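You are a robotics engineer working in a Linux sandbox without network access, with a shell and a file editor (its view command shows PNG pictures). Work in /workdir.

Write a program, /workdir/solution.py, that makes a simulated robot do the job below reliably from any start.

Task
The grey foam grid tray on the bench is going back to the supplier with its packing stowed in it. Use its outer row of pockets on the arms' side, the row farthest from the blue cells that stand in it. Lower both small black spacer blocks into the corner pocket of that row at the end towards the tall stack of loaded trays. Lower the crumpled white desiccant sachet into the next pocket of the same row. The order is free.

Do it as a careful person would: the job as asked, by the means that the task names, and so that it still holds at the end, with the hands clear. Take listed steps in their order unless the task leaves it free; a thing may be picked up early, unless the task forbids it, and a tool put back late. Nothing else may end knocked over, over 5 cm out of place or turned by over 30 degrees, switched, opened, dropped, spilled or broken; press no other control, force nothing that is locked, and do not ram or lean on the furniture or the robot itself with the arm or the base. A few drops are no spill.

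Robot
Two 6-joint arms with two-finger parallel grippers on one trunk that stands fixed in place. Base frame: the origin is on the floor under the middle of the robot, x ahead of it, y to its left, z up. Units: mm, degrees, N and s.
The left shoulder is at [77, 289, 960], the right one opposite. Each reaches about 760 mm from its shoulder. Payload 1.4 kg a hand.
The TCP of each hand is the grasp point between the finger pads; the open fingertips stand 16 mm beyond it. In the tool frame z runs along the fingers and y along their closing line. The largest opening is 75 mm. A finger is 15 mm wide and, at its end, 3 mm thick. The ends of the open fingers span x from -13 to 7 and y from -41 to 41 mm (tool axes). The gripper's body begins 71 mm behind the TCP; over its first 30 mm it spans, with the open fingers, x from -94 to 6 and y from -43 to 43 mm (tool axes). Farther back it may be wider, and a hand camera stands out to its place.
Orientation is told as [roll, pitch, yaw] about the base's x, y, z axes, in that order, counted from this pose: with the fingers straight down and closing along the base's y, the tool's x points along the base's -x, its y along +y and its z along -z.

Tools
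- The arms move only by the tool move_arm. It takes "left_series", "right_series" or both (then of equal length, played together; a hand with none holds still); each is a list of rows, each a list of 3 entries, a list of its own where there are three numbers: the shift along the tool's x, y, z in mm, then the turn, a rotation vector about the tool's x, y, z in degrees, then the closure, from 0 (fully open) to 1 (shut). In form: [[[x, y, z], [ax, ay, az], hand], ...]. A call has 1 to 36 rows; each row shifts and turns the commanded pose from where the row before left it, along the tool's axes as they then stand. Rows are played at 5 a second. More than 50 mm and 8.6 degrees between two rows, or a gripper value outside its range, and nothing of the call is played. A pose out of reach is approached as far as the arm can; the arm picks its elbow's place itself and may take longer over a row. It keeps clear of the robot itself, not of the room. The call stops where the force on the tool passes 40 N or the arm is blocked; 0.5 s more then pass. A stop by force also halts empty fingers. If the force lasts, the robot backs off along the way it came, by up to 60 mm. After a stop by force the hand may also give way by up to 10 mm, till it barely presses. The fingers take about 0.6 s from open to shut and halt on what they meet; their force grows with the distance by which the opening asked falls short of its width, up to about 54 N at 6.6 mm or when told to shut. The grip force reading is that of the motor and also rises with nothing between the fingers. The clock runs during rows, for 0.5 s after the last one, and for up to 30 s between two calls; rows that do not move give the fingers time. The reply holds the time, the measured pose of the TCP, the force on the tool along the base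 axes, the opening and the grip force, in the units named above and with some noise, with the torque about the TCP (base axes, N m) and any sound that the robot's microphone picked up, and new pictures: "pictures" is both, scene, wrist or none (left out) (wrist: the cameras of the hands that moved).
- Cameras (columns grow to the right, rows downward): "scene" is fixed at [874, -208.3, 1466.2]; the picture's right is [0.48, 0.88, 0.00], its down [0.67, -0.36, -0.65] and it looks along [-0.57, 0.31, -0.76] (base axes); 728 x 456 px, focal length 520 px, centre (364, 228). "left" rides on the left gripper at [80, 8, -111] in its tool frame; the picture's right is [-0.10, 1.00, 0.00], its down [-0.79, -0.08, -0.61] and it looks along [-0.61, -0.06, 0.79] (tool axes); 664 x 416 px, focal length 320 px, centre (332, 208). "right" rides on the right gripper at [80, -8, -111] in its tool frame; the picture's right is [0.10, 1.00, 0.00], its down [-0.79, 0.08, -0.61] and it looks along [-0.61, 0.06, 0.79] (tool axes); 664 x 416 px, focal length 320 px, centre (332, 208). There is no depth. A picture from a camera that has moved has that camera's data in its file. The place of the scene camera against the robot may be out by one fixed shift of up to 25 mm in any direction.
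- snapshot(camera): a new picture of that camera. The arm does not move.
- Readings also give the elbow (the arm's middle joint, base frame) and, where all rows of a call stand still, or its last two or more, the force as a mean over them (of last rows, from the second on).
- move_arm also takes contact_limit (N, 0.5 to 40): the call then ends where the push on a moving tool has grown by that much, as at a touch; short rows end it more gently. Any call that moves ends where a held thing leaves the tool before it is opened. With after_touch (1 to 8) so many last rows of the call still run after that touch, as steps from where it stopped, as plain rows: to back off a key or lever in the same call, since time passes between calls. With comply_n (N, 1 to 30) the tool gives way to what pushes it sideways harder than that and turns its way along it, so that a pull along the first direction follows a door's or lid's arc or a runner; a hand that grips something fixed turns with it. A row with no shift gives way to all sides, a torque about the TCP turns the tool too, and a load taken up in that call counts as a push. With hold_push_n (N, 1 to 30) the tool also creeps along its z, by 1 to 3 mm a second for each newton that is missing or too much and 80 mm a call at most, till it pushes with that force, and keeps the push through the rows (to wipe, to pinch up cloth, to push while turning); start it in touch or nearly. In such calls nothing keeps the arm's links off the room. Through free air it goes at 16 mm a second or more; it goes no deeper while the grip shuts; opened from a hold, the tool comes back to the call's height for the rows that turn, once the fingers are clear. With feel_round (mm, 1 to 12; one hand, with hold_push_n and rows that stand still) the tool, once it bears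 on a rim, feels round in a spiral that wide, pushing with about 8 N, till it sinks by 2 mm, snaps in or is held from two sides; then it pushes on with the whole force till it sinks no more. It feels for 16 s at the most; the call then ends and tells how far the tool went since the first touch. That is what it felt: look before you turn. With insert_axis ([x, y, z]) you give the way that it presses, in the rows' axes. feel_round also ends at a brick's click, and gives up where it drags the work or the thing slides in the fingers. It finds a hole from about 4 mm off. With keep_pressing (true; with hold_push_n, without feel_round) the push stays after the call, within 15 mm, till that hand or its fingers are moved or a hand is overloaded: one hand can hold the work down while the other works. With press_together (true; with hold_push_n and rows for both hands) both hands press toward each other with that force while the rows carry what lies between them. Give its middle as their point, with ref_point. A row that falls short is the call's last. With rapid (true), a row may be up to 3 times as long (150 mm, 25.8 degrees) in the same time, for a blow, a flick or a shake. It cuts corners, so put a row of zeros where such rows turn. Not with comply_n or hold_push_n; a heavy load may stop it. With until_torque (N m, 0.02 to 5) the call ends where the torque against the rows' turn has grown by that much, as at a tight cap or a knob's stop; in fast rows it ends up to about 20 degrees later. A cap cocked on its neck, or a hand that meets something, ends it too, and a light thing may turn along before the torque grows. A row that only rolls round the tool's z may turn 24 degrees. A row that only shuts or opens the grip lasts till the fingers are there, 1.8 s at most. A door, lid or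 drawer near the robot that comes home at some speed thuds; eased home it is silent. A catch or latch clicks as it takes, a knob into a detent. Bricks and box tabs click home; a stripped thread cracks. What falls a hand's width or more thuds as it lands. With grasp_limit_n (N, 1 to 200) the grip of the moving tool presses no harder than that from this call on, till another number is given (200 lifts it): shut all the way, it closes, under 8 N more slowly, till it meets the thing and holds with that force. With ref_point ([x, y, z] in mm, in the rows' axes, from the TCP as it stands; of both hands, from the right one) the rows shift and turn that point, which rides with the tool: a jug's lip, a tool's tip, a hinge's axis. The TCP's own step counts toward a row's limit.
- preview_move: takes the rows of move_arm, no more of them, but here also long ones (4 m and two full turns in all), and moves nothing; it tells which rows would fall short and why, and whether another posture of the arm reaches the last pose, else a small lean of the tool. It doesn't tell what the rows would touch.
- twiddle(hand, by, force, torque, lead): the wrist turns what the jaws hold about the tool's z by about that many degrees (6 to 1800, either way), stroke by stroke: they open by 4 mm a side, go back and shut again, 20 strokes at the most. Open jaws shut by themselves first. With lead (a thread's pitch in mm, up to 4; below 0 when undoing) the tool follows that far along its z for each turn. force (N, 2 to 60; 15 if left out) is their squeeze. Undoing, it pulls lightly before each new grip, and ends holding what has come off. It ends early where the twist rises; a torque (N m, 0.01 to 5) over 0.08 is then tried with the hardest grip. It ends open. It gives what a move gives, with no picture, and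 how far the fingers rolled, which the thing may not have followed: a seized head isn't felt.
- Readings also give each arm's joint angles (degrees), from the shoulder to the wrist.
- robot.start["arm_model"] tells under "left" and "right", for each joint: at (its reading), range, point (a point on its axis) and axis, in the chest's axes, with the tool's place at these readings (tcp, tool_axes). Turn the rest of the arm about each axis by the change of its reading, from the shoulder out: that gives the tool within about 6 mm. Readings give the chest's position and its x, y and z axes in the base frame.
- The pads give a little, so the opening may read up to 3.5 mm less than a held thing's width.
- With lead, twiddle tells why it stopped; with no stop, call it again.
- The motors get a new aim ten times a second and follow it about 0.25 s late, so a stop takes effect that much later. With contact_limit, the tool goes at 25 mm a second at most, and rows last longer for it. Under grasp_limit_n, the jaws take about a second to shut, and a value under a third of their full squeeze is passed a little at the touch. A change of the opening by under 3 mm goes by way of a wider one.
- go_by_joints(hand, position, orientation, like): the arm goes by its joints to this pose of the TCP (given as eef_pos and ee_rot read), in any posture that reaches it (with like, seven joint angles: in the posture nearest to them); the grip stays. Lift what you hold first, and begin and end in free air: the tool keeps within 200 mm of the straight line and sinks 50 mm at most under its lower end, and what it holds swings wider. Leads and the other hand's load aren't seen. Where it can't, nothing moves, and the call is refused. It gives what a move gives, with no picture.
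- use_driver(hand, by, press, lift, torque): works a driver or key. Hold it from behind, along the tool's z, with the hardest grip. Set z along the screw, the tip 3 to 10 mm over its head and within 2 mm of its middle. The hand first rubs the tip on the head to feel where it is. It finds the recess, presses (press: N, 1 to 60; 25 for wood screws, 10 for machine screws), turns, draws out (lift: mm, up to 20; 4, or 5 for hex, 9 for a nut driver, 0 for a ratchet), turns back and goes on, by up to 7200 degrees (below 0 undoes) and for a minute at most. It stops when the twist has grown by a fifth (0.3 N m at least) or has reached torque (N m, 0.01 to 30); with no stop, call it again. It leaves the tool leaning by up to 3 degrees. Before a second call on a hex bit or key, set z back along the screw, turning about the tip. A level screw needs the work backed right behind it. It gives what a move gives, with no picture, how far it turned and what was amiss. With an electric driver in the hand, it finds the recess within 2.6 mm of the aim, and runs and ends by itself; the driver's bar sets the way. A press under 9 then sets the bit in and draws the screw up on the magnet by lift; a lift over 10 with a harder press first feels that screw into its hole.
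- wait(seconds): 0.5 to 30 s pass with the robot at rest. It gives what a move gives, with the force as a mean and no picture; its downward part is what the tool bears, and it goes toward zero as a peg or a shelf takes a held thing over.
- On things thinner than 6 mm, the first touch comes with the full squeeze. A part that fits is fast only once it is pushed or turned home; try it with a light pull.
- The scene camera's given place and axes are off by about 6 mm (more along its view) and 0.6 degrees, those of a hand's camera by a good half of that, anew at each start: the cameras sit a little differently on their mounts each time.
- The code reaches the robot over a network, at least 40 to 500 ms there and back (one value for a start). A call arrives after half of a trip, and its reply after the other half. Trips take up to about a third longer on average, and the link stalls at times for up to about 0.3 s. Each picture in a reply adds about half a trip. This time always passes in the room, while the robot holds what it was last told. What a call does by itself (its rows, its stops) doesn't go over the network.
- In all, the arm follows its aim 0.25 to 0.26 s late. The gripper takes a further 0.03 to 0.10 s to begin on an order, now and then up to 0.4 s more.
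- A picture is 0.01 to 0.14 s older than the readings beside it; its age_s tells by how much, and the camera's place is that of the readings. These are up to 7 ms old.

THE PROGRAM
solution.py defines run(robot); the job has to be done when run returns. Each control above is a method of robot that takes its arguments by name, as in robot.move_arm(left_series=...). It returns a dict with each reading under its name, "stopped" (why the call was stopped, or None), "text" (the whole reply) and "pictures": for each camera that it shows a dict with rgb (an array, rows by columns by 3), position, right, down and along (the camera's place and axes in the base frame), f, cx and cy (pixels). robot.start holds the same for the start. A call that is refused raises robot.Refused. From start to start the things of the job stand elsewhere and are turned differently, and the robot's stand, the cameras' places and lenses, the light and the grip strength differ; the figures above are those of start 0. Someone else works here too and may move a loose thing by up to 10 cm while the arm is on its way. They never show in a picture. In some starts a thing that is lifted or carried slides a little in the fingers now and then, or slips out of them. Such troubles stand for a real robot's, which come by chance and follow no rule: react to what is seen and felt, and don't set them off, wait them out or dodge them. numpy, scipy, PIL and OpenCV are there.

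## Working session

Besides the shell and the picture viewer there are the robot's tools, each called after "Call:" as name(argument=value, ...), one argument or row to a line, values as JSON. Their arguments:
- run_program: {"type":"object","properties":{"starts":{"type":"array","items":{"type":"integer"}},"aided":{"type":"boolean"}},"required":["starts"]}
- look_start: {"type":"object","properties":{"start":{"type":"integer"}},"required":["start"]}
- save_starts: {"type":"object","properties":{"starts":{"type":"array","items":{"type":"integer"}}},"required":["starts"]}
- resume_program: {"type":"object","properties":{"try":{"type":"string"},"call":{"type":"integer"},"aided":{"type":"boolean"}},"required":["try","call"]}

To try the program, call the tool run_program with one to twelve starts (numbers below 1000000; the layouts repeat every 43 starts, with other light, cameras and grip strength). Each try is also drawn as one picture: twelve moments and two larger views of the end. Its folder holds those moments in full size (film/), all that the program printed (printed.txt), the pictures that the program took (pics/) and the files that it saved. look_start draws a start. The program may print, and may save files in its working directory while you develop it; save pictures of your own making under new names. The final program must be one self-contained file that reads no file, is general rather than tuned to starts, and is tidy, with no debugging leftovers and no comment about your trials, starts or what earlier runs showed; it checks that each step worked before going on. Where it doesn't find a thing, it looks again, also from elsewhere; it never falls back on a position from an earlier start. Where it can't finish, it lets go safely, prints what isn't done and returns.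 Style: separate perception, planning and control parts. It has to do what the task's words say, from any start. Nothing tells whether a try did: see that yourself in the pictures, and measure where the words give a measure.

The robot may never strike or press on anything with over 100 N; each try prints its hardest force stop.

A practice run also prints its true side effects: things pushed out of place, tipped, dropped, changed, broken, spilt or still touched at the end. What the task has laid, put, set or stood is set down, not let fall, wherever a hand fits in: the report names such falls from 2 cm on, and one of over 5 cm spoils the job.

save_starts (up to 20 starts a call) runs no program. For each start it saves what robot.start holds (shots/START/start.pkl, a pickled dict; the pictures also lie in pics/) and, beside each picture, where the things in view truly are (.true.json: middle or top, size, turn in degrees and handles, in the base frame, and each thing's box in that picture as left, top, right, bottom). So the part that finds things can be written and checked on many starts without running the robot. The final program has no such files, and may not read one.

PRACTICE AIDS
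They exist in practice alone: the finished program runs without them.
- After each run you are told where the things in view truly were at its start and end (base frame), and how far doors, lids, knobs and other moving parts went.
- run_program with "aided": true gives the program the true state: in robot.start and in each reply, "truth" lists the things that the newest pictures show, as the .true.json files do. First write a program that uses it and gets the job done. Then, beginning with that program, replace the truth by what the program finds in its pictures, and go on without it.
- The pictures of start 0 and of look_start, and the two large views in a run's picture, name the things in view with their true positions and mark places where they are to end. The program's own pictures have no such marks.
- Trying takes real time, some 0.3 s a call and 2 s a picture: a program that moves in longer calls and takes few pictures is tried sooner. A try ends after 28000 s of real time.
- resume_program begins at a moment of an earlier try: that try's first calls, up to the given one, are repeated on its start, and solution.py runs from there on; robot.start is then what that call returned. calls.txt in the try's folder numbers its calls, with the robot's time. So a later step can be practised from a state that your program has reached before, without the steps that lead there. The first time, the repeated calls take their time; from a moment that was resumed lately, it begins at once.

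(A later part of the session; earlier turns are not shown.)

```bash
cd /workdir; cat parts/b_vision.py
```

```text
# ======================================================================
# Perception
# ======================================================================

class View:
    """A picture with its camera; `pose` has the columns right, down and along."""

    def __init__(self, picture, pose=None):
        self.rgb = np.asarray(picture["rgb"], np.float32)
        self.shade = cv2.GaussianBlur(np.log(self.rgb.mean(2) + 8.0), (0, 0), 0.6)
        self.white = float(np.percentile(self.shade[::4, ::4], 90))
        tint = cv2.GaussianBlur(np.log((self.rgb[..., 2] + 8.0) / (self.rgb[..., 0] + 8.0)), (0, 0), 1.0)
        self.tint = tint - np.median(tint[self.shade > self.white - 0.2])       # above zero: bluish
        self.focal = float(picture["f"])
        self.centre = np.array([picture["cx"], picture["cy"]], float)
        axes = np.stack([picture["right"], picture["down"], picture["along"]], 1)
        self.stated = Pose(picture["position"], Rotation.from_matrix(axes).as_matrix())
        self.pose = pose or self.stated
        self.blind = np.zeros(self.shade.shape, np.float32)     # 1 where the hand is in the way

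    def project(self, points, pose=None):
        """Pixels of points; those behind the lens land far outside the picture."""
        pose = pose or self.pose
        local = (np.asarray(points, float) - pose.p) @ pose.R
        pixels = self.centre + self.focal * local[..., :2] / np.maximum(local[..., 2:], 5.0)
        return np.where(local[..., 2:] > 5.0, pixels, -1e4)

    def rays(self, pixels):
        plane = (np.asarray(pixels, float) - self.centre) / self.focal
        return unit(np.concatenate([plane, np.ones_like(plane[..., :1])], -1)) @ self.pose.R.T

    def sample(self, image, pixels, outside=0.0):
        """Bilinear values of an image at an array of pixels of any shape."""
        flat = (np.asarray(pixels).reshape(-1, 2) - 0.5).astype(np.float32)
        count = len(flat)
        padded = np.zeros((count // 1024 + 1, 1024, 2), np.float32)
        padded.reshape(-1, 2)[:count] = flat
        values = cv2.remap(image, padded, None, cv2.INTER_LINEAR,
                           borderMode=cv2.BORDER_CONSTANT, borderValue=outside)
        return values.reshape((-1,) + image.shape[2:])[:count].reshape(pixels.shape[:-1] + image.shape[2:])

    def sees(self, pixels):
        return self.sample(self.blind, pixels, outside=1.0) < 0.01

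    def paint(self, image, points, value=1.0, pose=None, grow=0):
        """Fill the outline of a convex solid."""
        pixels = self.project(points, pose)
        pixels = pixels[pixels[:, 0] > -9e3]
        if len(pixels) >= 3:
            hull = cv2.convexHull(np.round(pixels - 0.5).astype(np.int32))
            cv2.fillConvexPoly(image, hull, value)
            if grow:
                cv2.polylines(image, [hull], True, value, 2 * grow + 1)


@dataclass
class Edges:
    """Short straight pieces of a model's outline."""

    middle: np.ndarray
    half: np.ndarray
    bright: np.ndarray      # direction towards the brighter side
    either: np.ndarray      # true where either side may be the brighter one

    @classmethod
    def along(cls, lines, length):
        """Cut lines (start, end, bright side, either) into pieces of about this length."""
        pieces = []
        for start, end, bright, either in lines:
            start, run = np.array(start, float), np.subtract(end, start)
            count = max(1, round(np.linalg.norm(run) / length))
            pieces += [(start + run * (k + 0.5) / count, run * 0.42 / count, bright, either)
                       for k in range(count)]
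        return cls(*(np.array(column) for column in zip(*pieces)))

    def moved(self, pose):
        return Edges(pose.apply(self.middle), self.half @ pose.R.T, self.bright @ pose.R.T, self.either)

    def __getitem__(self, index):
        return Edges(self.middle[index], self.half[index], self.bright[index], self.either[index])


def mouth_lines(row, column):
    (x, y), (length, width), (mx, my) = MOUTH_HALF, POCKET_HALF, PITCH * (row, column)
    sides = [((mx - length, my + s * y, 0), (mx + length, my + s * y, 0), (0, s, 0), False) for s in (-1, 1)]
    ends = [((mx + s * x, my - width, 0), (mx + s * x, my + width, 0), (s, 0, 0), False) for s in (-1, 1)]
    return sides + ends


def tray_edges():
    """The mouths of the pockets and the two near outer edges of the tray's top."""
    lines = [line for cell in np.ndindex(*GRID) for line in mouth_lines(*cell)]
    cx, cy = TRAY_CORNER
    lines.append(((cx, cy + 18, -2), (cx, cy + 1000, -2), (1, 0, 0), True))
    lines.append(((cx + 18, cy, -2), (cx + 900, cy, -2), (0, 1, 0), True))
    return Edges.along(lines, 26.0)


def finger_edges():
    """The outline of the open fingers as the hand's own camera sees it."""
    lines = []
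    for s in (-1, 1):
        outer = [(FINGER_FRONT, s * (FULL_OPENING / 2 + thick), z) for z, thick, _ in FINGER_PROFILE[:8]]
        inner = [(back, s * FULL_OPENING / 2, z) for z, _, back in FINGER_PROFILE[:6]]
        lines += [(a, b, (0, s, 0), False) for a, b in zip(outer, outer[1:])]
        lines += [(a, b, (0, -s, 0), False) for a, b in zip(inner, inner[1:])]
        lines.append((outer[0], (FINGER_FRONT,) + inner[0][1:], (0, 0, 1), False))
    return Edges.along(lines, 100.0)


TRAY_EDGES = tray_edges()
FINGER_EDGES = finger_edges()


@dataclass
class Match:
    """Result of aligning a model: the nudge found, its covariance and its support."""

    change: np.ndarray
    covariance: np.ndarray
    support: float          # weighted count of pieces that lie on an edge of the picture
    share: float            # their part of all pieces in view


def trace_edges(view, edges, reach, softness):
    """For each piece in view, the strongest step across it within `reach` pixels."""
    ends = view.project(np.stack([edges.middle - edges.half, edges.middle + edges.half], 1))
    middle = view.project(edges.middle)
    run = ends[:, 1] - ends[:, 0]
    usable = view.sees(ends).all(1) & view.sees(middle) & (np.linalg.norm(run, axis=1) > 2.5)
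    index = np.flatnonzero(usable)
    ends, middle, run = ends[index], middle[index], run[index]
    normal = unit(run[:, ::-1] * [-1, 1])
    scale = ((view.project(edges.middle[index] + edges.bright[index]) - middle) * normal).sum(1)
    normal *= np.where(scale < 0, -1.0, 1.0)[:, None]
    grain = np.clip(np.abs(scale) * softness, 1.0, 4.0)
    span = np.maximum(reach * np.clip(np.abs(scale) * softness, 1.0, 3.0), 2.0 * grain)
    steps = np.linspace(-1, 1, int(np.clip(3 * reach, 8, 32)) | 1)
    line = ends[:, :1] + run[:, None] * np.linspace(0, 1, 10)[:, None]

    def profile(shift):
        offsets = (span[:, None] * steps + shift[:, None])[..., None] * normal[:, None]
        return view.sample(view.shade, line[:, None] + offsets[:, :, None], np.nan).mean(2)

    contrast = np.nan_to_num(profile(grain) - profile(-grain))
    contrast = np.where(edges.either[index, None], np.abs(contrast), contrast)
    peak = np.argmax((contrast * np.exp(-0.5 * steps ** 2))[:, 1:-1], 1) + 1
    before, at, after = (contrast[np.arange(len(peak)), peak + k] for k in (-1, 0, 1))
    fraction = np.clip(0.5 * (before - after) / np.minimum(before - 2 * at + after, -1e-6), -1, 1)
    offset = span * (steps[peak] + fraction * (steps[1] - steps[0]))
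    weight = np.clip((at - 0.03) / 0.1, 0, 1)
    return index, middle + offset[:, None] * normal, normal, weight, grain


def align(view, edges, pivot, covariance, reaches, start=None, softness=0.6):
    """Nudge a model about a pivot, within a prior covariance, onto the picture's edges."""
    change = np.zeros(6) if start is None else np.array(start, float)
    prior = information = np.linalg.inv(covariance)
    centred = edges.moved(Pose(-pivot))
    support = share = 0.0
    for reach in reaches:
        placed = centred.moved(Pose(pivot).nudged(change))
        index, found, normal, weight, grain = trace_edges(view, placed, reach, softness)
        if len(index) < 4:
            return Match(np.zeros(6), covariance, 0.0, 0.0)
        tolerance = grain * max(0.6, reach / 5)
        for _ in range(4):
            arm = centred.middle[index] @ rotation(change[3:]).T
            points = pivot + change[:3] + arm
            local = (points - view.pose.p) @ view.pose.R
            slope = np.column_stack([normal, -(normal * local[:, :2]).sum(1) / local[:, 2]])
            slope = (view.focal * slope / local[:, 2:]) @ view.pose.R.T
            jacobian = np.hstack([slope, np.radians(np.cross(arm, slope))])
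            miss = ((found - view.project(points)) * normal).sum(1)
            trust = weight / (tolerance ** 2 + miss ** 2) / 4
            information = prior + jacobian.T @ (jacobian * trust[:, None])
            change = change + np.linalg.solve(information, jacobian.T @ (trust * miss) - prior @ change)
        support = float((weight * np.exp(-0.5 * (miss / (0.8 * grain)) ** 2)).sum())
        share = support / len(index)
    return Match(change, np.linalg.inv(information), support, share)


def register(view, anchor, covariance, seeds):
    """Place a camera against the tray.

    `anchor` is a pose fixed to the camera, uncertain by `covariance`; `seeds` are
    nudges of it to start from.  Returns the best match as a nudge of the anchor.
    """
    def opposite(change):
        """Moving the anchor one way looks like moving the tray the other way."""
        return np.concatenate([-rotation(-change[3:]) @ change[:3], -change[3:]])

    spread = np.sqrt(np.diag(covariance))
    widest = view.focal * np.radians(spread[3:].max()) + 2.0 * spread[:3].max()
    reaches = [r for r in (11, 7) if r < 1.3 * widest] + [5, 3, 2]
    prior = np.linalg.inv(covariance)
    matches = []
    for seed in seeds:
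        matches.append(align(view, TRAY_EDGES, anchor.p, covariance, reaches, opposite(seed)))
        best = max(matches, key=lambda m: m.support - 0.25 * m.change @ prior @ m.change)
        if len(matches) >= 5 and best.share > 0.65:
            break
    best.change = opposite(best.change)
    return best


def search_tray(view, turns):
    """Likely tray poses in the base frame, best first, by correlating plan views.

    `turns` are trial rotations of the camera.  Each result is the tray pose as it
    would be with the camera as stated.
    """
    cell = 5.0
    xs, ys = np.arange(0.0, 1500.0, cell), np.arange(-550.0, 1100.0, cell)
    plane = np.stack(np.broadcast_arrays(xs[:, None], ys, RIM_ABOVE_FLOOR), -1)
    corner = TRAY_CORNER - 10
    templates = np.zeros((4, 140, 150), np.float32)
    for along in np.linspace(-1, 1, 5):
        cells = np.round(((TRAY_EDGES.middle + along * TRAY_EDGES.half)[:, :2] - corner) / cell).astype(int)
        for (i, j), bright, either in zip(cells, TRAY_EDGES.bright, TRAY_EDGES.either):
            if i < templates.shape[1] and j < templates.shape[2]:
                axis = int(bright[1] != 0)
                templates[axis + 2 * either, i, j] = bright[axis]
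    found = []
    for spin in turns:
        pose = Pose(view.stated.p, rotation(spin) @ view.stated.R)
        pixels = view.project(plane, pose)
        seen = cv2.erode(view.sees(pixels).astype(np.float32), np.ones((5, 5)))
        plan = cv2.GaussianBlur(view.sample(view.shade, pixels), (0, 0), 0.8)
        slopes = [np.tanh(np.gradient(plan, axis=axis) / 0.05) * seen for axis in (0, 1)]
        slopes = [a * np.clip(1.2 - np.abs(b), 0, 1) for a, b in (slopes, slopes[::-1])]
        layers = slopes + [np.abs(slope) for slope in slopes] + [seen]
        kernels = list(templates) + [-0.15 * np.abs(templates).sum(0)]
        score = sum(cv2.matchTemplate(cv2.GaussianBlur(layer.astype(np.float32), (0, 0), 0.8), kernel, cv2.TM_CCORR)
                    for layer, kernel in zip(layers, kernels))
        for _ in range(2):
            i, j = np.unravel_index(np.argmax(score), score.shape)
            tray = Pose([xs[i] - corner[0], ys[j] - corner[1], RIM_ABOVE_FLOOR])
            found.append((score[i, j], view.stated @ pose.inverse() @ tray))
            score[max(i - 8, 0):i + 9, max(j - 8, 0):j + 9] = -np.inf
    return [tray for _, tray in sorted(found, key=lambda item: -item[0])]


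def lock_on_grid(view, turns):
    """Set a camera's pose against the pocket grid, up to whole pockets; true if that worked."""
    covariance = np.diag(np.array([8.0, 8.0, 15.0, 2.0, 2.0, 2.0]) ** 2)
    results = []
    for tray in search_tray(view, turns)[:5]:
        view.pose = tray.inverse() @ view.stated
        along = view.pose.R[:, 2]
        focus = Pose(view.pose.p - along * view.pose.p[2] / min(along[2], -0.3))
        match = register(view, focus, covariance, [np.zeros(6)])
        results.append((match, focus.nudged(match.change) @ focus.inverse() @ view.pose))
    match, view.pose = max(results, key=lambda result: result[0].support * result[0].share)
    return match.support > 30 and match.share > 0.4


def corner_evidence(view):
    """For a camera locked on the grid: how well each pocket passes as the corner one."""
    rows, columns = range(-2, 4), range(-4, 8)
    seen = np.zeros((len(rows), len(columns)))
    for i, j in np.ndindex(*seen.shape):
        edges = Edges.along(mouth_lines(rows[i], columns[j]), 26.0)
        index, found, normal, weight, grain = trace_edges(view, edges, 3, 0.6)
        miss = ((found - view.project(edges.middle[index])) * normal).sum(1)
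        seen[i, j] = (weight * np.exp(-0.5 * (miss / grain) ** 2) - 0.35).sum()
    beyond = seen[::-1, ::-1].cumsum(0).cumsum(1)[::-1, ::-1]
    offsets = [(*(PITCH * (row, column)), 0.0) for row in rows for column in columns]
    return np.array(offsets), beyond.ravel() - beyond.max()


def find_tray(views, anchors):
    """The tray's pose in the base frame by a vote of cameras, or None if it stays in doubt.

    Each view is locked on the grid and its anchor is the point near which its stated
    pose is best.  The views' poses end up in the tray frame.
    """
    ballots = []
    for view, anchor in zip(views, anchors):
        offsets, evidence = corner_evidence(view)
        placed = (view.pose @ view.stated.inverse()).apply(anchor)
        ballots.append((anchor - placed + offsets, offsets, evidence))
    if not ballots:
        return None
    origins = np.vstack([origin for origin, _, _ in ballots])
    votes = np.zeros(len(origins))
    for origin, _, evidence in ballots:
        gaps = np.linalg.norm(origins[:, None, :2] - origin[:, :2], axis=-1)
        votes += np.where(gaps.min(1) < 50, np.maximum(evidence[gaps.argmin(1)], -25), -25)
    best = origins[votes.argmax()]
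    rivals = np.linalg.norm(origins[:, :2] - best[:2], axis=1) > 70
    if votes.max() - votes[rivals].max() < 4:
        return None
    agreed = []
    for view, (origin, offsets, _) in zip(views, ballots):
        nearest = np.linalg.norm(origin - best, axis=1).argmin()
        view.pose = view.pose.shifted(-offsets[nearest])
        agreed += [origin[nearest, :2]] * bool(np.linalg.norm((origin[nearest] - best)[:2]) < 50)
    return Pose([*np.mean(agreed, 0), RIM_ABOVE_FLOOR])


def blind_to_hand(view, mount, opening):
    """Mark the pixels that the fingers and their carriage cover."""
    for s in (-1, 1):
        sections = [[(x, s * (opening / 2 + y), z) for x in (FINGER_FRONT, back) for y in (0, thick)]
                    for z, thick, back in FINGER_PROFILE]
        for upper, lower in zip(sections, sections[1:]):
            view.paint(view.blind, upper + lower, pose=mount, grow=4)
    carriage = [(x, y, z) for x in (FINGER_FRONT + 2, -60) for y in (-62, 62) for z in (-61, -100)]
    view.paint(view.blind, carriage, pose=mount, grow=4)


def blind_to_arms(view, reply, frame):
    """Mark the pixels that the arms cover in a fixed camera; `frame` is the base's pose."""
    for side in SIDE_SIGN:
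        kinematics, tool = Kinematics(side), tool_reading(reply, side)
        joints = kinematics.chain(kinematics.joints(tool)[0])[1]
        for start, end in zip(joints, joints[1:]):
            view.paint(view.blind, frame.apply(np.vstack([box_corners(48.0) + start, box_corners(48.0) + end])))
        view.paint(view.blind, (frame @ tool).apply(box_corners([70, 80, 100]) + [-40, 0, -70]))
        view.paint(view.blind, (frame @ tool).apply(box_corners([60, 30, 30]) + [50, 0, -111]))


def calibrate_mount(view, mount):
    """The camera's true pose in the tool frame, from the open fingers in its picture."""
    view.pose = mount
    spread = np.array([3.0, 3.0, 3.0, 0.35, 0.35, 0.35])
    match = align(view, FINGER_EDGES, mount.p, np.diag(spread ** 2), (11, 7, 5, 3, 2), softness=0.3)
    fingers = Pose(mount.p).nudged(match.change) @ Pose(-mount.p)
    return fingers.inverse() @ mount, match.support
```

```bash
cd /workdir; cat parts/c_locator.py parts/d_things.py
```

```text
class Locator:
    """Where the hands truly are in the tray frame: a Kalman filter over the readings' errors.

    The state holds the error of the tray's pose and, for each arm, an offset and a
    slope for each joint and a local rest that fades as the hand moves on.
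    """

    TRAY_SPREAD = [12.0, 12.0, 4.0, 1.5]
    JOINT_SPREAD = [0.8, 2.0, 2.5, 3.0, 2.2, 2.5] + [1.2] * 6
    LOCAL_SPREAD = np.array([2.0, 2.0, 2.0, 0.3, 0.3, 0.3])
    LOCAL_RANGE = 300.0
    MIDDLE = np.array([0.0, 35.0, 60.0, 60.0, 0.0, 0.0])

    def __init__(self, tray, readings):
        self.tray = tray
        self.kinematics = {side: Kinematics(side) for side in SIDE_SIGN}
        self.slots = {"right": slice(4, 22), "left": slice(22, 40)}
        self.last_fix = dict(readings)
        self.state = np.zeros(40)
        self.covariance = np.diag(np.square(self.TRAY_SPREAD + 2 * (self.JOINT_SPREAD + list(self.LOCAL_SPREAD))))
        for side, read in readings.items():             # the fingertips are only some mm off
            effect = self._effect(side, read)[:3]
            effect[:, :4] = 0
            spread = effect @ self.covariance
            self.covariance -= spread.T @ np.linalg.solve(spread @ effect.T + 49.0 * np.eye(3), spread)

    def _effect(self, side, read):
        """How the state shows as a nudge of the tool."""
        angles = self.kinematics[side].joints(read)[0]
        _, points, axes = self.kinematics[side].chain(angles)
        jacobian = np.hstack([np.radians(np.cross(axes, read.p - points)), axes]).T
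        effect = np.zeros((6, 40))
        effect[:3, :3] = np.eye(3)
        effect[:, 3] = [*np.radians(np.cross(UP, read.p - self.tray.p)), *UP]
        effect[:, self.slots[side]] = np.hstack([jacobian, jacobian * np.radians(angles - self.MIDDLE), np.eye(6)])
        return effect

    def _carried(self, side, read):
        """The state and its covariance as they hold at this reading."""
        travel = np.linalg.norm(self.last_fix[side].change_to(read) * [1, 1, 1, 3, 3, 3])
        kept = np.exp(-(travel + 10.0) / self.LOCAL_RANGE)
        local = slice(self.slots[side].stop - 6, self.slots[side].stop)
        scale, noise = np.ones(40), np.zeros(40)
        scale[local], noise[local] = kept, (1 - kept ** 2) * self.LOCAL_SPREAD ** 2
        return scale * self.state, np.outer(scale, scale) * self.covariance + np.diag(noise)

    def locate(self, side, read):
        """The true pose that goes with a reading."""
        error = self._effect(side, read) @ self._carried(side, read)[0]
        return (self.tray.inverse() @ read).nudged(error)

    def aim(self, side, true):
        """The reading that goes with a true pose."""
        read = self.tray @ true
        for _ in range(4):
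            read = read.nudged(self.locate(side, read).change_to(true))
        return read

    def fix(self, side, read, view, mount, guess=None):
        """Learn from a hand camera's picture and set its pose; true if the tray was matched."""
        state, covariance = self._carried(side, read)
        effect = self._effect(side, read)
        expected = effect @ covariance @ effect.T
        tool = self.locate(side, read)
        view.pose = tool @ mount
        seeds = np.random.default_rng(0).multivariate_normal(np.zeros(6), expected, 30)
        seeds[0] = 0
        if guess is not None:
            seeds[1] = tool.change_to(guess @ mount.inverse())
        match = register(view, tool, expected, seeds)
        if match.support < 10 or match.share < 0.45 or match.change @ np.linalg.solve(expected, match.change) > 45:
            return False
        gain = np.linalg.solve(expected, effect @ covariance).T
        self.state = state + gain @ match.change
        self.covariance = covariance - gain @ (expected - match.covariance) @ gain.T
        self.last_fix[side] = read
        view.pose = self.locate(side, read) @ mount
        return True


def box_edge_table():
    """Middle, direction and the two adjoining face normals of a unit box's edges."""
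    axes = np.eye(3)
    table = [(a * axes[j] + b * axes[k], axes[i], a * axes[j], b * axes[k])
             for i, j, k in ((0, 1, 2), (1, 2, 0), (2, 0, 1)) for a in (-1, 1) for b in (-1, 1)]
    return [np.array(column) for column in zip(*table)]


BOX_EDGES = box_edge_table()
BLOCK_FACES = ((BLOCK_HALF, 0.0), (BLOCK_HALF[[0, 2, 1]], 0.08), (BLOCK_HALF[[2, 1, 0]], 0.12))
RESTING_SPREAD = (8.0, 8.0, 2.0, 1.0, 1.0, 10.0)


def box_outline(pose, half, eye, pieces):
    """The edges of a box that show from `eye`, cut into pieces.

    Returns their middles, half runs, directions to the brighter side, and whether they
    are creases between the top and a side rather than part of the silhouette.
    """
    middle, run, first, second = BOX_EDGES
    back = np.swapaxes(pose.R, -1, -2)
    local_eye = turn(back, eye - pose.p)[..., None, :]
    sight = unit(local_eye - middle * half)
    facing = np.stack([(sight * first).sum(-1), (sight * second).sum(-1)])
    crease = (facing > 0.12).all(0) & (middle[:, 2] > 0)
    shown = crease | ((facing[0] > 0) != (facing[1] > 0))
    order = np.argsort(~shown, axis=-1, kind="stable")[..., :8]
    shown, crease = (np.take_along_axis(flags, order, -1) for flags in (shown, crease))
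    middle, run = middle[order] * half, run[order] * half * shown[..., None]
    bright = unit(np.cross(run, local_eye - middle))
    bright *= np.sign((bright * np.where(crease[..., None], UP, middle)).sum(-1, keepdims=True))
    places = (2 * np.arange(pieces) + 1.0) / pieces - 1
    points = np.concatenate([middle + place * run for place in places], -2)
    runs, bright = (np.concatenate([vectors] * pieces, -2) @ back for vectors in (run / pieces, bright))
    return pose.apply(points), runs, bright, np.concatenate([crease] * pieces, -1)


def hidden_by_tray(points, eye):
    """Whether the tray stands between points and the eye."""
    rise = np.maximum(eye[2] - points[..., 2:], 1e-6)
    run = (eye - points) * np.clip(-points[..., 2:] / rise, 0, 1)
    middle, _ = pocket_offset(points)
    through_mouth = (np.abs((points + run)[..., :2] - middle) < MOUTH_HALF - 1.5).all(-1)
    across_top = over_tray(points + run + 2.0) | over_tray(points + run / 2 + 2.0)
    return (points[..., 2] < 0) & np.where(over_tray(points), ~through_mouth, across_top)


def hidden_by_things(points, eye, things):
    """Whether any of the things stands between points and the eye."""
    hidden = np.zeros(points.shape[:-1], bool)
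    for thing in things:
        start, end = ((p - thing.pose.p) @ thing.pose.R for p in (eye, points))
        run = np.where(np.abs(end - start) < 1e-6, 1e-6, end - start)
        low, high = (-thing.half - 2 - start) / run, (thing.half + 2 - start) / run
        entry, leave = np.minimum(low, high).max(-1), np.maximum(low, high).min(-1)
        hidden |= (entry < leave) & (entry < 1.6) & (leave > 0)
    return hidden


def in_sight(view, points, others):
    eye = view.pose.p
    return view.sees(view.project(points)) & ~hidden_by_tray(points, eye) & ~hidden_by_things(points, eye, others)


def block_fit(view, pose, half, others, margin, pieces=3):
    """How well block poses explain sharp edges round an even, dark, colourless top; 1 at best."""
    points, runs, bright, crease = box_outline(pose, half, view.pose.p, pieces)
    darker, lighter = (view.sample(view.shade, view.project(points + s * margin * bright)) for s in (-1, 1))
    contrast = np.clip((lighter - darker) / 0.25, -1, 1)
    evidence = np.where(crease, contrast, np.maximum(contrast, -0.6 * contrast))
    length = np.linalg.norm(np.cross(runs, unit(points - view.pose.p)), axis=-1)
    weight = in_sight(view, points + margin * bright, others) * length / length.sum(-1, keepdims=True)
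    top = pose.apply(np.array([(x, y, 1) for x in (-0.6, 0, 0.6) for y in (-0.5, 0.5)]) * half)
    shown, pixels = in_sight(view, top, others), view.project(top)
    shade, tint = view.sample(view.shade, pixels), view.sample(view.tint, pixels)

    def mean(values):
        return (values * shown).sum(-1) / np.maximum(shown.sum(-1), 1)

    uneven = np.clip((mean(np.abs(shade - mean(shade)[..., None])) - 0.07) / 0.2, 0, 1)
    pale = np.clip((mean(shade - view.white + 0.35)) / 0.4, 0, 1)
    coloured = np.clip((np.abs(mean(tint)) - 0.06) / 0.15, 0, 1)
    return (weight * evidence).sum(-1) / np.maximum(weight.sum(-1), 0.7) - uneven - pale - coloured


def refine_block(view, block, others, spread=RESTING_SPREAD, reaches=(7, 5, 3, 2)):
    """Draw a block onto its edges in the picture, within a spread along its own axes."""
    frame = np.kron(np.eye(2), block.pose.R)
    covariance = frame @ np.diag(np.square(spread)) @ frame.T
    change = np.zeros(6)
    for reach in reaches:
        pose = block.pose.nudged(change)
        points, runs, bright, _ = box_outline(pose, block.half, view.pose.p, 5)
        edges = Edges(points, 0.8 * runs, bright, np.zeros(len(points), bool))[in_sight(view, points, others)]
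        change = align(view, edges.moved(block.pose @ pose.inverse()), block.pose.p, covariance, [reach], change).change
    pose = block.pose.nudged(change)
    pixel = np.linalg.norm(pose.p - view.pose.p) / view.focal
    return Thing(pose, block.half, float(block_fit(view, pose, block.half, others, 1.0 + 1.3 * pixel, 6)))


def resting_places(xs, ys, half):
    """Poses in which a block with these half sizes can rest on the bench or the tray."""
    x, y, yaw = (grid.ravel() for grid in np.meshgrid(xs, ys, np.arange(-90.0, 90.0, 15.0)))
    flat = Pose(np.stack([x, y, 0 * x + half[2]], 1), attitude(yaw))
    reach = np.abs(flat.R[:, :2]) @ half
    offset = np.abs(pocket_offset(flat.p)[1])
    in_pocket = (offset + reach < POCKET_HALF + 6).all(1)
    beside = (flat.p[:, :2] + reach < TRAY_CORNER + 6).any(1)
    on_top = over_tray(flat.p) & ~(offset + reach / 2 < POCKET_HALF).all(1)
    levels = ((beside, -TRAY_HEIGHT), (in_pocket, -POCKET_DEPTH), (on_top, 0.0))
    return Pose(np.vstack([flat.p[chosen] + level * UP for chosen, level in levels]),
                np.vstack([flat.R[chosen] for chosen, _ in levels]))


def find_blocks(view, low, high, others=(), count=2):
    """The best block-like things whose middles lie between two corners, best first."""
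    xs, ys = (np.arange(a, b + 1.0, 7.0) for a, b in zip(low, high))
    candidates = []
    for half, handicap in BLOCK_FACES:
        poses = resting_places(xs, ys, half)
        tops = poses.p + half[2] * UP
        pixels = view.project(tops)
        dark = (view.sample(view.shade, pixels) < view.white - 0.2) & (np.abs(view.sample(view.tint, pixels)) < 0.12)
        poses = poses[dark & in_sight(view, tops, others)]
        scores = block_fit(view, poses, half, others, 5.0, 2)
        for _ in range(4 + 3 * count):
            if not len(scores) or scores.max() < 0.3:
                break
            best = poses[scores.argmax()]
            block = refine_block(view, Thing(best, half), others)
            block.quality -= handicap
            candidates.append(block)
            scores[np.linalg.norm(poses.p - best.p, axis=1) < 13] = -1
    found = []
    for block in sorted(candidates, key=lambda block: -block.quality):
        apart = all(np.linalg.norm(block.pose.p - other.pose.p) > 26 for other in (*others, *found))
        if apart and not hidden_by_things(block.pose.p, view.pose.p, found):
            found.append(block)
    return found[:count]
```

```bash
cd /workdir; cat xarm.py; cat x2.py; cat common.py; cat build.sh
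```

```text
import pickle
np.set_printoptions(suppress=True,linewidth=200,precision=1)
def truth(r,name): return [t for t in r['truth'] if name in t['name']]
def tool_at(p,yaw=0,tilt=0,lean=0): return Pose(p,attitude(yaw,tilt,lean)@FINGERS_DOWN)
LOG=[]
class XArm:
    def __init__(s,robot,side):
        s.robot,s.side,s.reply,s.closure=robot,side,robot.start,0.
        s.command=s.read; s.kin=Kinematics(side)
        v=View(robot.start['pictures'][side]); s.stated=s.read.inverse()@v.stated
        s.mount,_=calibrate_mount(v,s.stated)
    @property
    def read(s): return tool_reading(s.reply,s.side)
    @property
    def true(s): return s.loc.locate(s.side,s.read)
    def play(s,poses,closure=None,rest=0,**kw):
        s.closure=s.closure if closure is None else closure
        poses=list(poses); poses+=[poses[-1] if poses else s.command]*rest
        for k in range(0,len(poses),36):
            rows=[]
            for p in poses[k:k+36]:
                d=s.command.inverse()@p; s.command=p
                rows.append([d.p.tolist(),rotation_vector(d.R).tolist(),s.closure])
            s.reply=s.robot.move_arm(**{s.side+'_series':rows},**kw)
            if s.reply['stopped'] or any('out of reach' in key for key in s.reply):
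                print('   STOP',s.reply['stopped'],[k for k in s.reply if 'reach' in k],s.read.change_to(s.command)); s.command=s.read; return False
        return True
    def line(s,goal,step=25,**kw):
        c=s.command.change_to(goal); n=max(1,int(np.ceil(max(np.linalg.norm(c[:3])/step,np.linalg.norm(c[3:])/6))))
        return s.play([s.command.nudged(c*(k+1)/n) for k in range(n)],**kw)
    def joint(s,goal,**kw):
        a,b=s.kin.joints(s.command)[0],s.kin.joints(goal)[0]
        c=s.command.change_to(goal); n=int(np.ceil(max(np.linalg.norm(c[:3])/22,np.linalg.norm(c[3:])/5,abs(a-b).max()/5,1)))
        return s.play([s.kin.chain(a+(b-a)*(k+1)/n)[0] for k in range(n-1)]+[goal],**kw)
    def show(s,tag,goal=None):
        print(s.side,tag,'true',s.true.p if hasattr(s,'loc') else '','lag',s.command.change_to(s.read),'miss' if goal else '',goal.change_to(s.true) if goal else '','F',s.reply[s.side+'_ft_force'],'op',s.reply[s.side+'_opening'],s.reply[s.side+'_gripper_force'])
    def look(s):
        pic=s.robot.snapshot(camera=s.side)['pictures'][s.side]
        v=View(pic); blind_to_hand(v,s.mount,s.reply[s.side+'_opening'])
        read=v.stated@s.stated.inverse(); before=s.loc.locate(s.side,read)
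        ok=s.loc.fix(s.side,read,v,s.mount); print('   fix',ok,before.change_to(s.loc.locate(s.side,read)))
        LOG.append(dict(side=s.side,pic=pic,pose=(v.pose.p,v.pose.R),mount=(s.mount.p,s.mount.R),opening=s.reply[s.side+'_opening']))
        return v
    def settle(s,goal,n=3,step=15,**kw):
        for k in range(n):
            aim=s.loc.aim(s.side,goal)
            s.line(aim if k==0 else s.command.nudged(s.read.change_to(aim)),step=step,**kw); s.show('settle%d'%k,goal)
            if np.linalg.norm(goal.p-s.true.p)<1.5: break
def setup(robot):
    A={h:XArm(robot,h) for h in SIDE_SIGN}; s=robot.start;V=[];An=[];N=[]
    for cn in ('scene','left','right'):
        v=View(s['pictures'][cn])
        if cn=='scene':
            turns=[[0,0,z] for z in (-4,-2,0,2,4)]; blind_to_arms(v,s,Pose()); a=v.stated.p+v.stated.R[:,2]*(798-v.stated.p[2])/v.stated.R[2,2]
        else:
            blind_to_hand(v,A[cn].mount,75); a=A[cn].read.p
            turns=[[a,b,c] for a in (-4.5,-1.5,1.5,4.5) for b in (-3,0,3) for c in (-4.5,-1.5,1.5,4.5)]
        if lock_on_grid(v,turns): V.append(v);An.append(a);N.append(cn)
    tray=find_tray(V,An); L=Locator(tray,{h:A[h].read for h in A})
    for v,n in zip(V,N):
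        if n!='scene': L.fix(n,A[n].read,v,A[n].mount,v.pose)
    for a in A.values(): a.loc=L
    return A['right'],A['left'],L
def ok(L,h,g):
    sl=L.kinematics[h].joints(L.aim(h,g))[1]; assert sl>3,(g.p,sl); return L.aim(h,g)
def run(robot):
    R,Lf,L=setup(robot)
    Lf.joint(tool_at([300,330,1030],0,10)); R.joint(tool_at([330,-150,1000],0,10)); R.look()
    g=tool_at([-20,-20,90],0,40,); g=tool_at([-20,0,90],25,38); assert R.joint(ok(L,'right',g)); R.show('hover',g); R.look()
    g=tool_at([-40,-200,90],20,25); assert R.joint(ok(L,'right',g),closure=1); R.show('hover',g); R.look()
    g=tool_at([-40,-260,40],20,25); assert R.line(ok(L,'right',g)); R.show('down',g)
    for k in range(1): R.play([],rest=3); R.show('still',g)
    R.settle(g,3); R.look()
    for lim in (4,8):
        g=tool_at([-40,-260,40],20,25);R.line(ok(L,'right',g))
        g=tool_at([-40,-260,-40],20,25);R.line(ok(L,'right',g),step=5,contact_limit=lim); R.show('free %d'%lim,g)
    R.settle(g,3);R.look()
    g=tool_at([-40,-260,-95],20,25);R.line(ok(L,'right',g),step=4,contact_limit=10); R.show('bench',g); print(R.true.apply([[6,0,16],[-6,0,16]]))
    R.play([],rest=3); R.show('still',g)
    R.look()
    g=tool_at([-40,-260,90],20,25);assert R.line(ok(L,'right',g)); R.show('up',g)
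    assert R.joint(tool_at([300,-220,1030],0,10),closure=0)
    g=tool_at([120,-66,130],0,52); assert Lf.joint(ok(L,'left',g)); Lf.show('hover',g); Lf.look(); Lf.settle(g,1)
    for z in (72,60,48):
        g=tool_at([159,-66,z],0,52); Lf.settle(g,2); Lf.look()
        Lf.play([],closure=1,rest=8,grasp_limit_n=4); Lf.show('shut z=%d'%z,g); Lf.look()
        Lf.play([],closure=0,rest=4)
    Lf.play([],closure=1,rest=8,grasp_limit_n=15); Lf.show('shut15',g)
    g=tool_at([150,-66,100],0,52); Lf.line(L.aim('left',g),step=8); Lf.show('lift',g); Lf.look()
    robot.snapshot(camera='scene')
    g=tool_at([0,124.6,100],0,52); Lf.line(L.aim('left',g),step=20); Lf.look(); Lf.settle(g,2)
    g=tool_at([0,124.6,17],0,52); Lf.settle(g,2,step=8); Lf.look()
    Lf.play([],closure=0,rest=4);Lf.look()
    g=tool_at([-30,124.6,130],0,40); Lf.line(L.aim('left',g),step=15); Lf.look()
    robot.snapshot(camera='scene')
    pickle.dump(LOG,open('log.pkl','wb'))
import json,pickle,glob,numpy as np,cv2
def load(i):
    s=pickle.load(open(f'/workdir/shots/{i}/start.pkl','rb'))
    th={}
    for c in ['scene','left','right']:
        for t in json.load(open(f'/workdir/shots/{i}/pics/000_{c}.true.json'))['things']:
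            th[(t['name'],tuple(t.get('centre',t.get('top'))))]=t
    T=list(th.values())
    s['pocket']=np.array([t['top'] for t in T if 'eighth' in t['name']][0])
    s['blocks']=[t for t in T if 'block' in t['name']]
    s['sachet']=[t for t in T if 'sachet' in t['name']][0]
    return s
def proj(p,P):
    d=np.asarray(P,float)-p['position']
    z=d@p['along']
    return np.stack([p['cx']+p['f']*(d@p['right'])/z,p['cy']+p['f']*(d@p['down'])/z],-1)
def rect(p,z,x0,x1,y0,y1,res=1.0):
    X,Y=np.meshgrid(np.arange(x0,x1,res),np.arange(y0,y1,res),indexing='ij')
    uv=proj(p,np.stack([X,Y,np.full_like(X,z)],-1)).astype(np.float32)
    return cv2.remap(p['rgb'],uv[...,0],uv[...,1],cv2.INTER_CUBIC)
#!/bin/sh
cd /workdir; cat parts/[a-z]_*.py > lib.py
```

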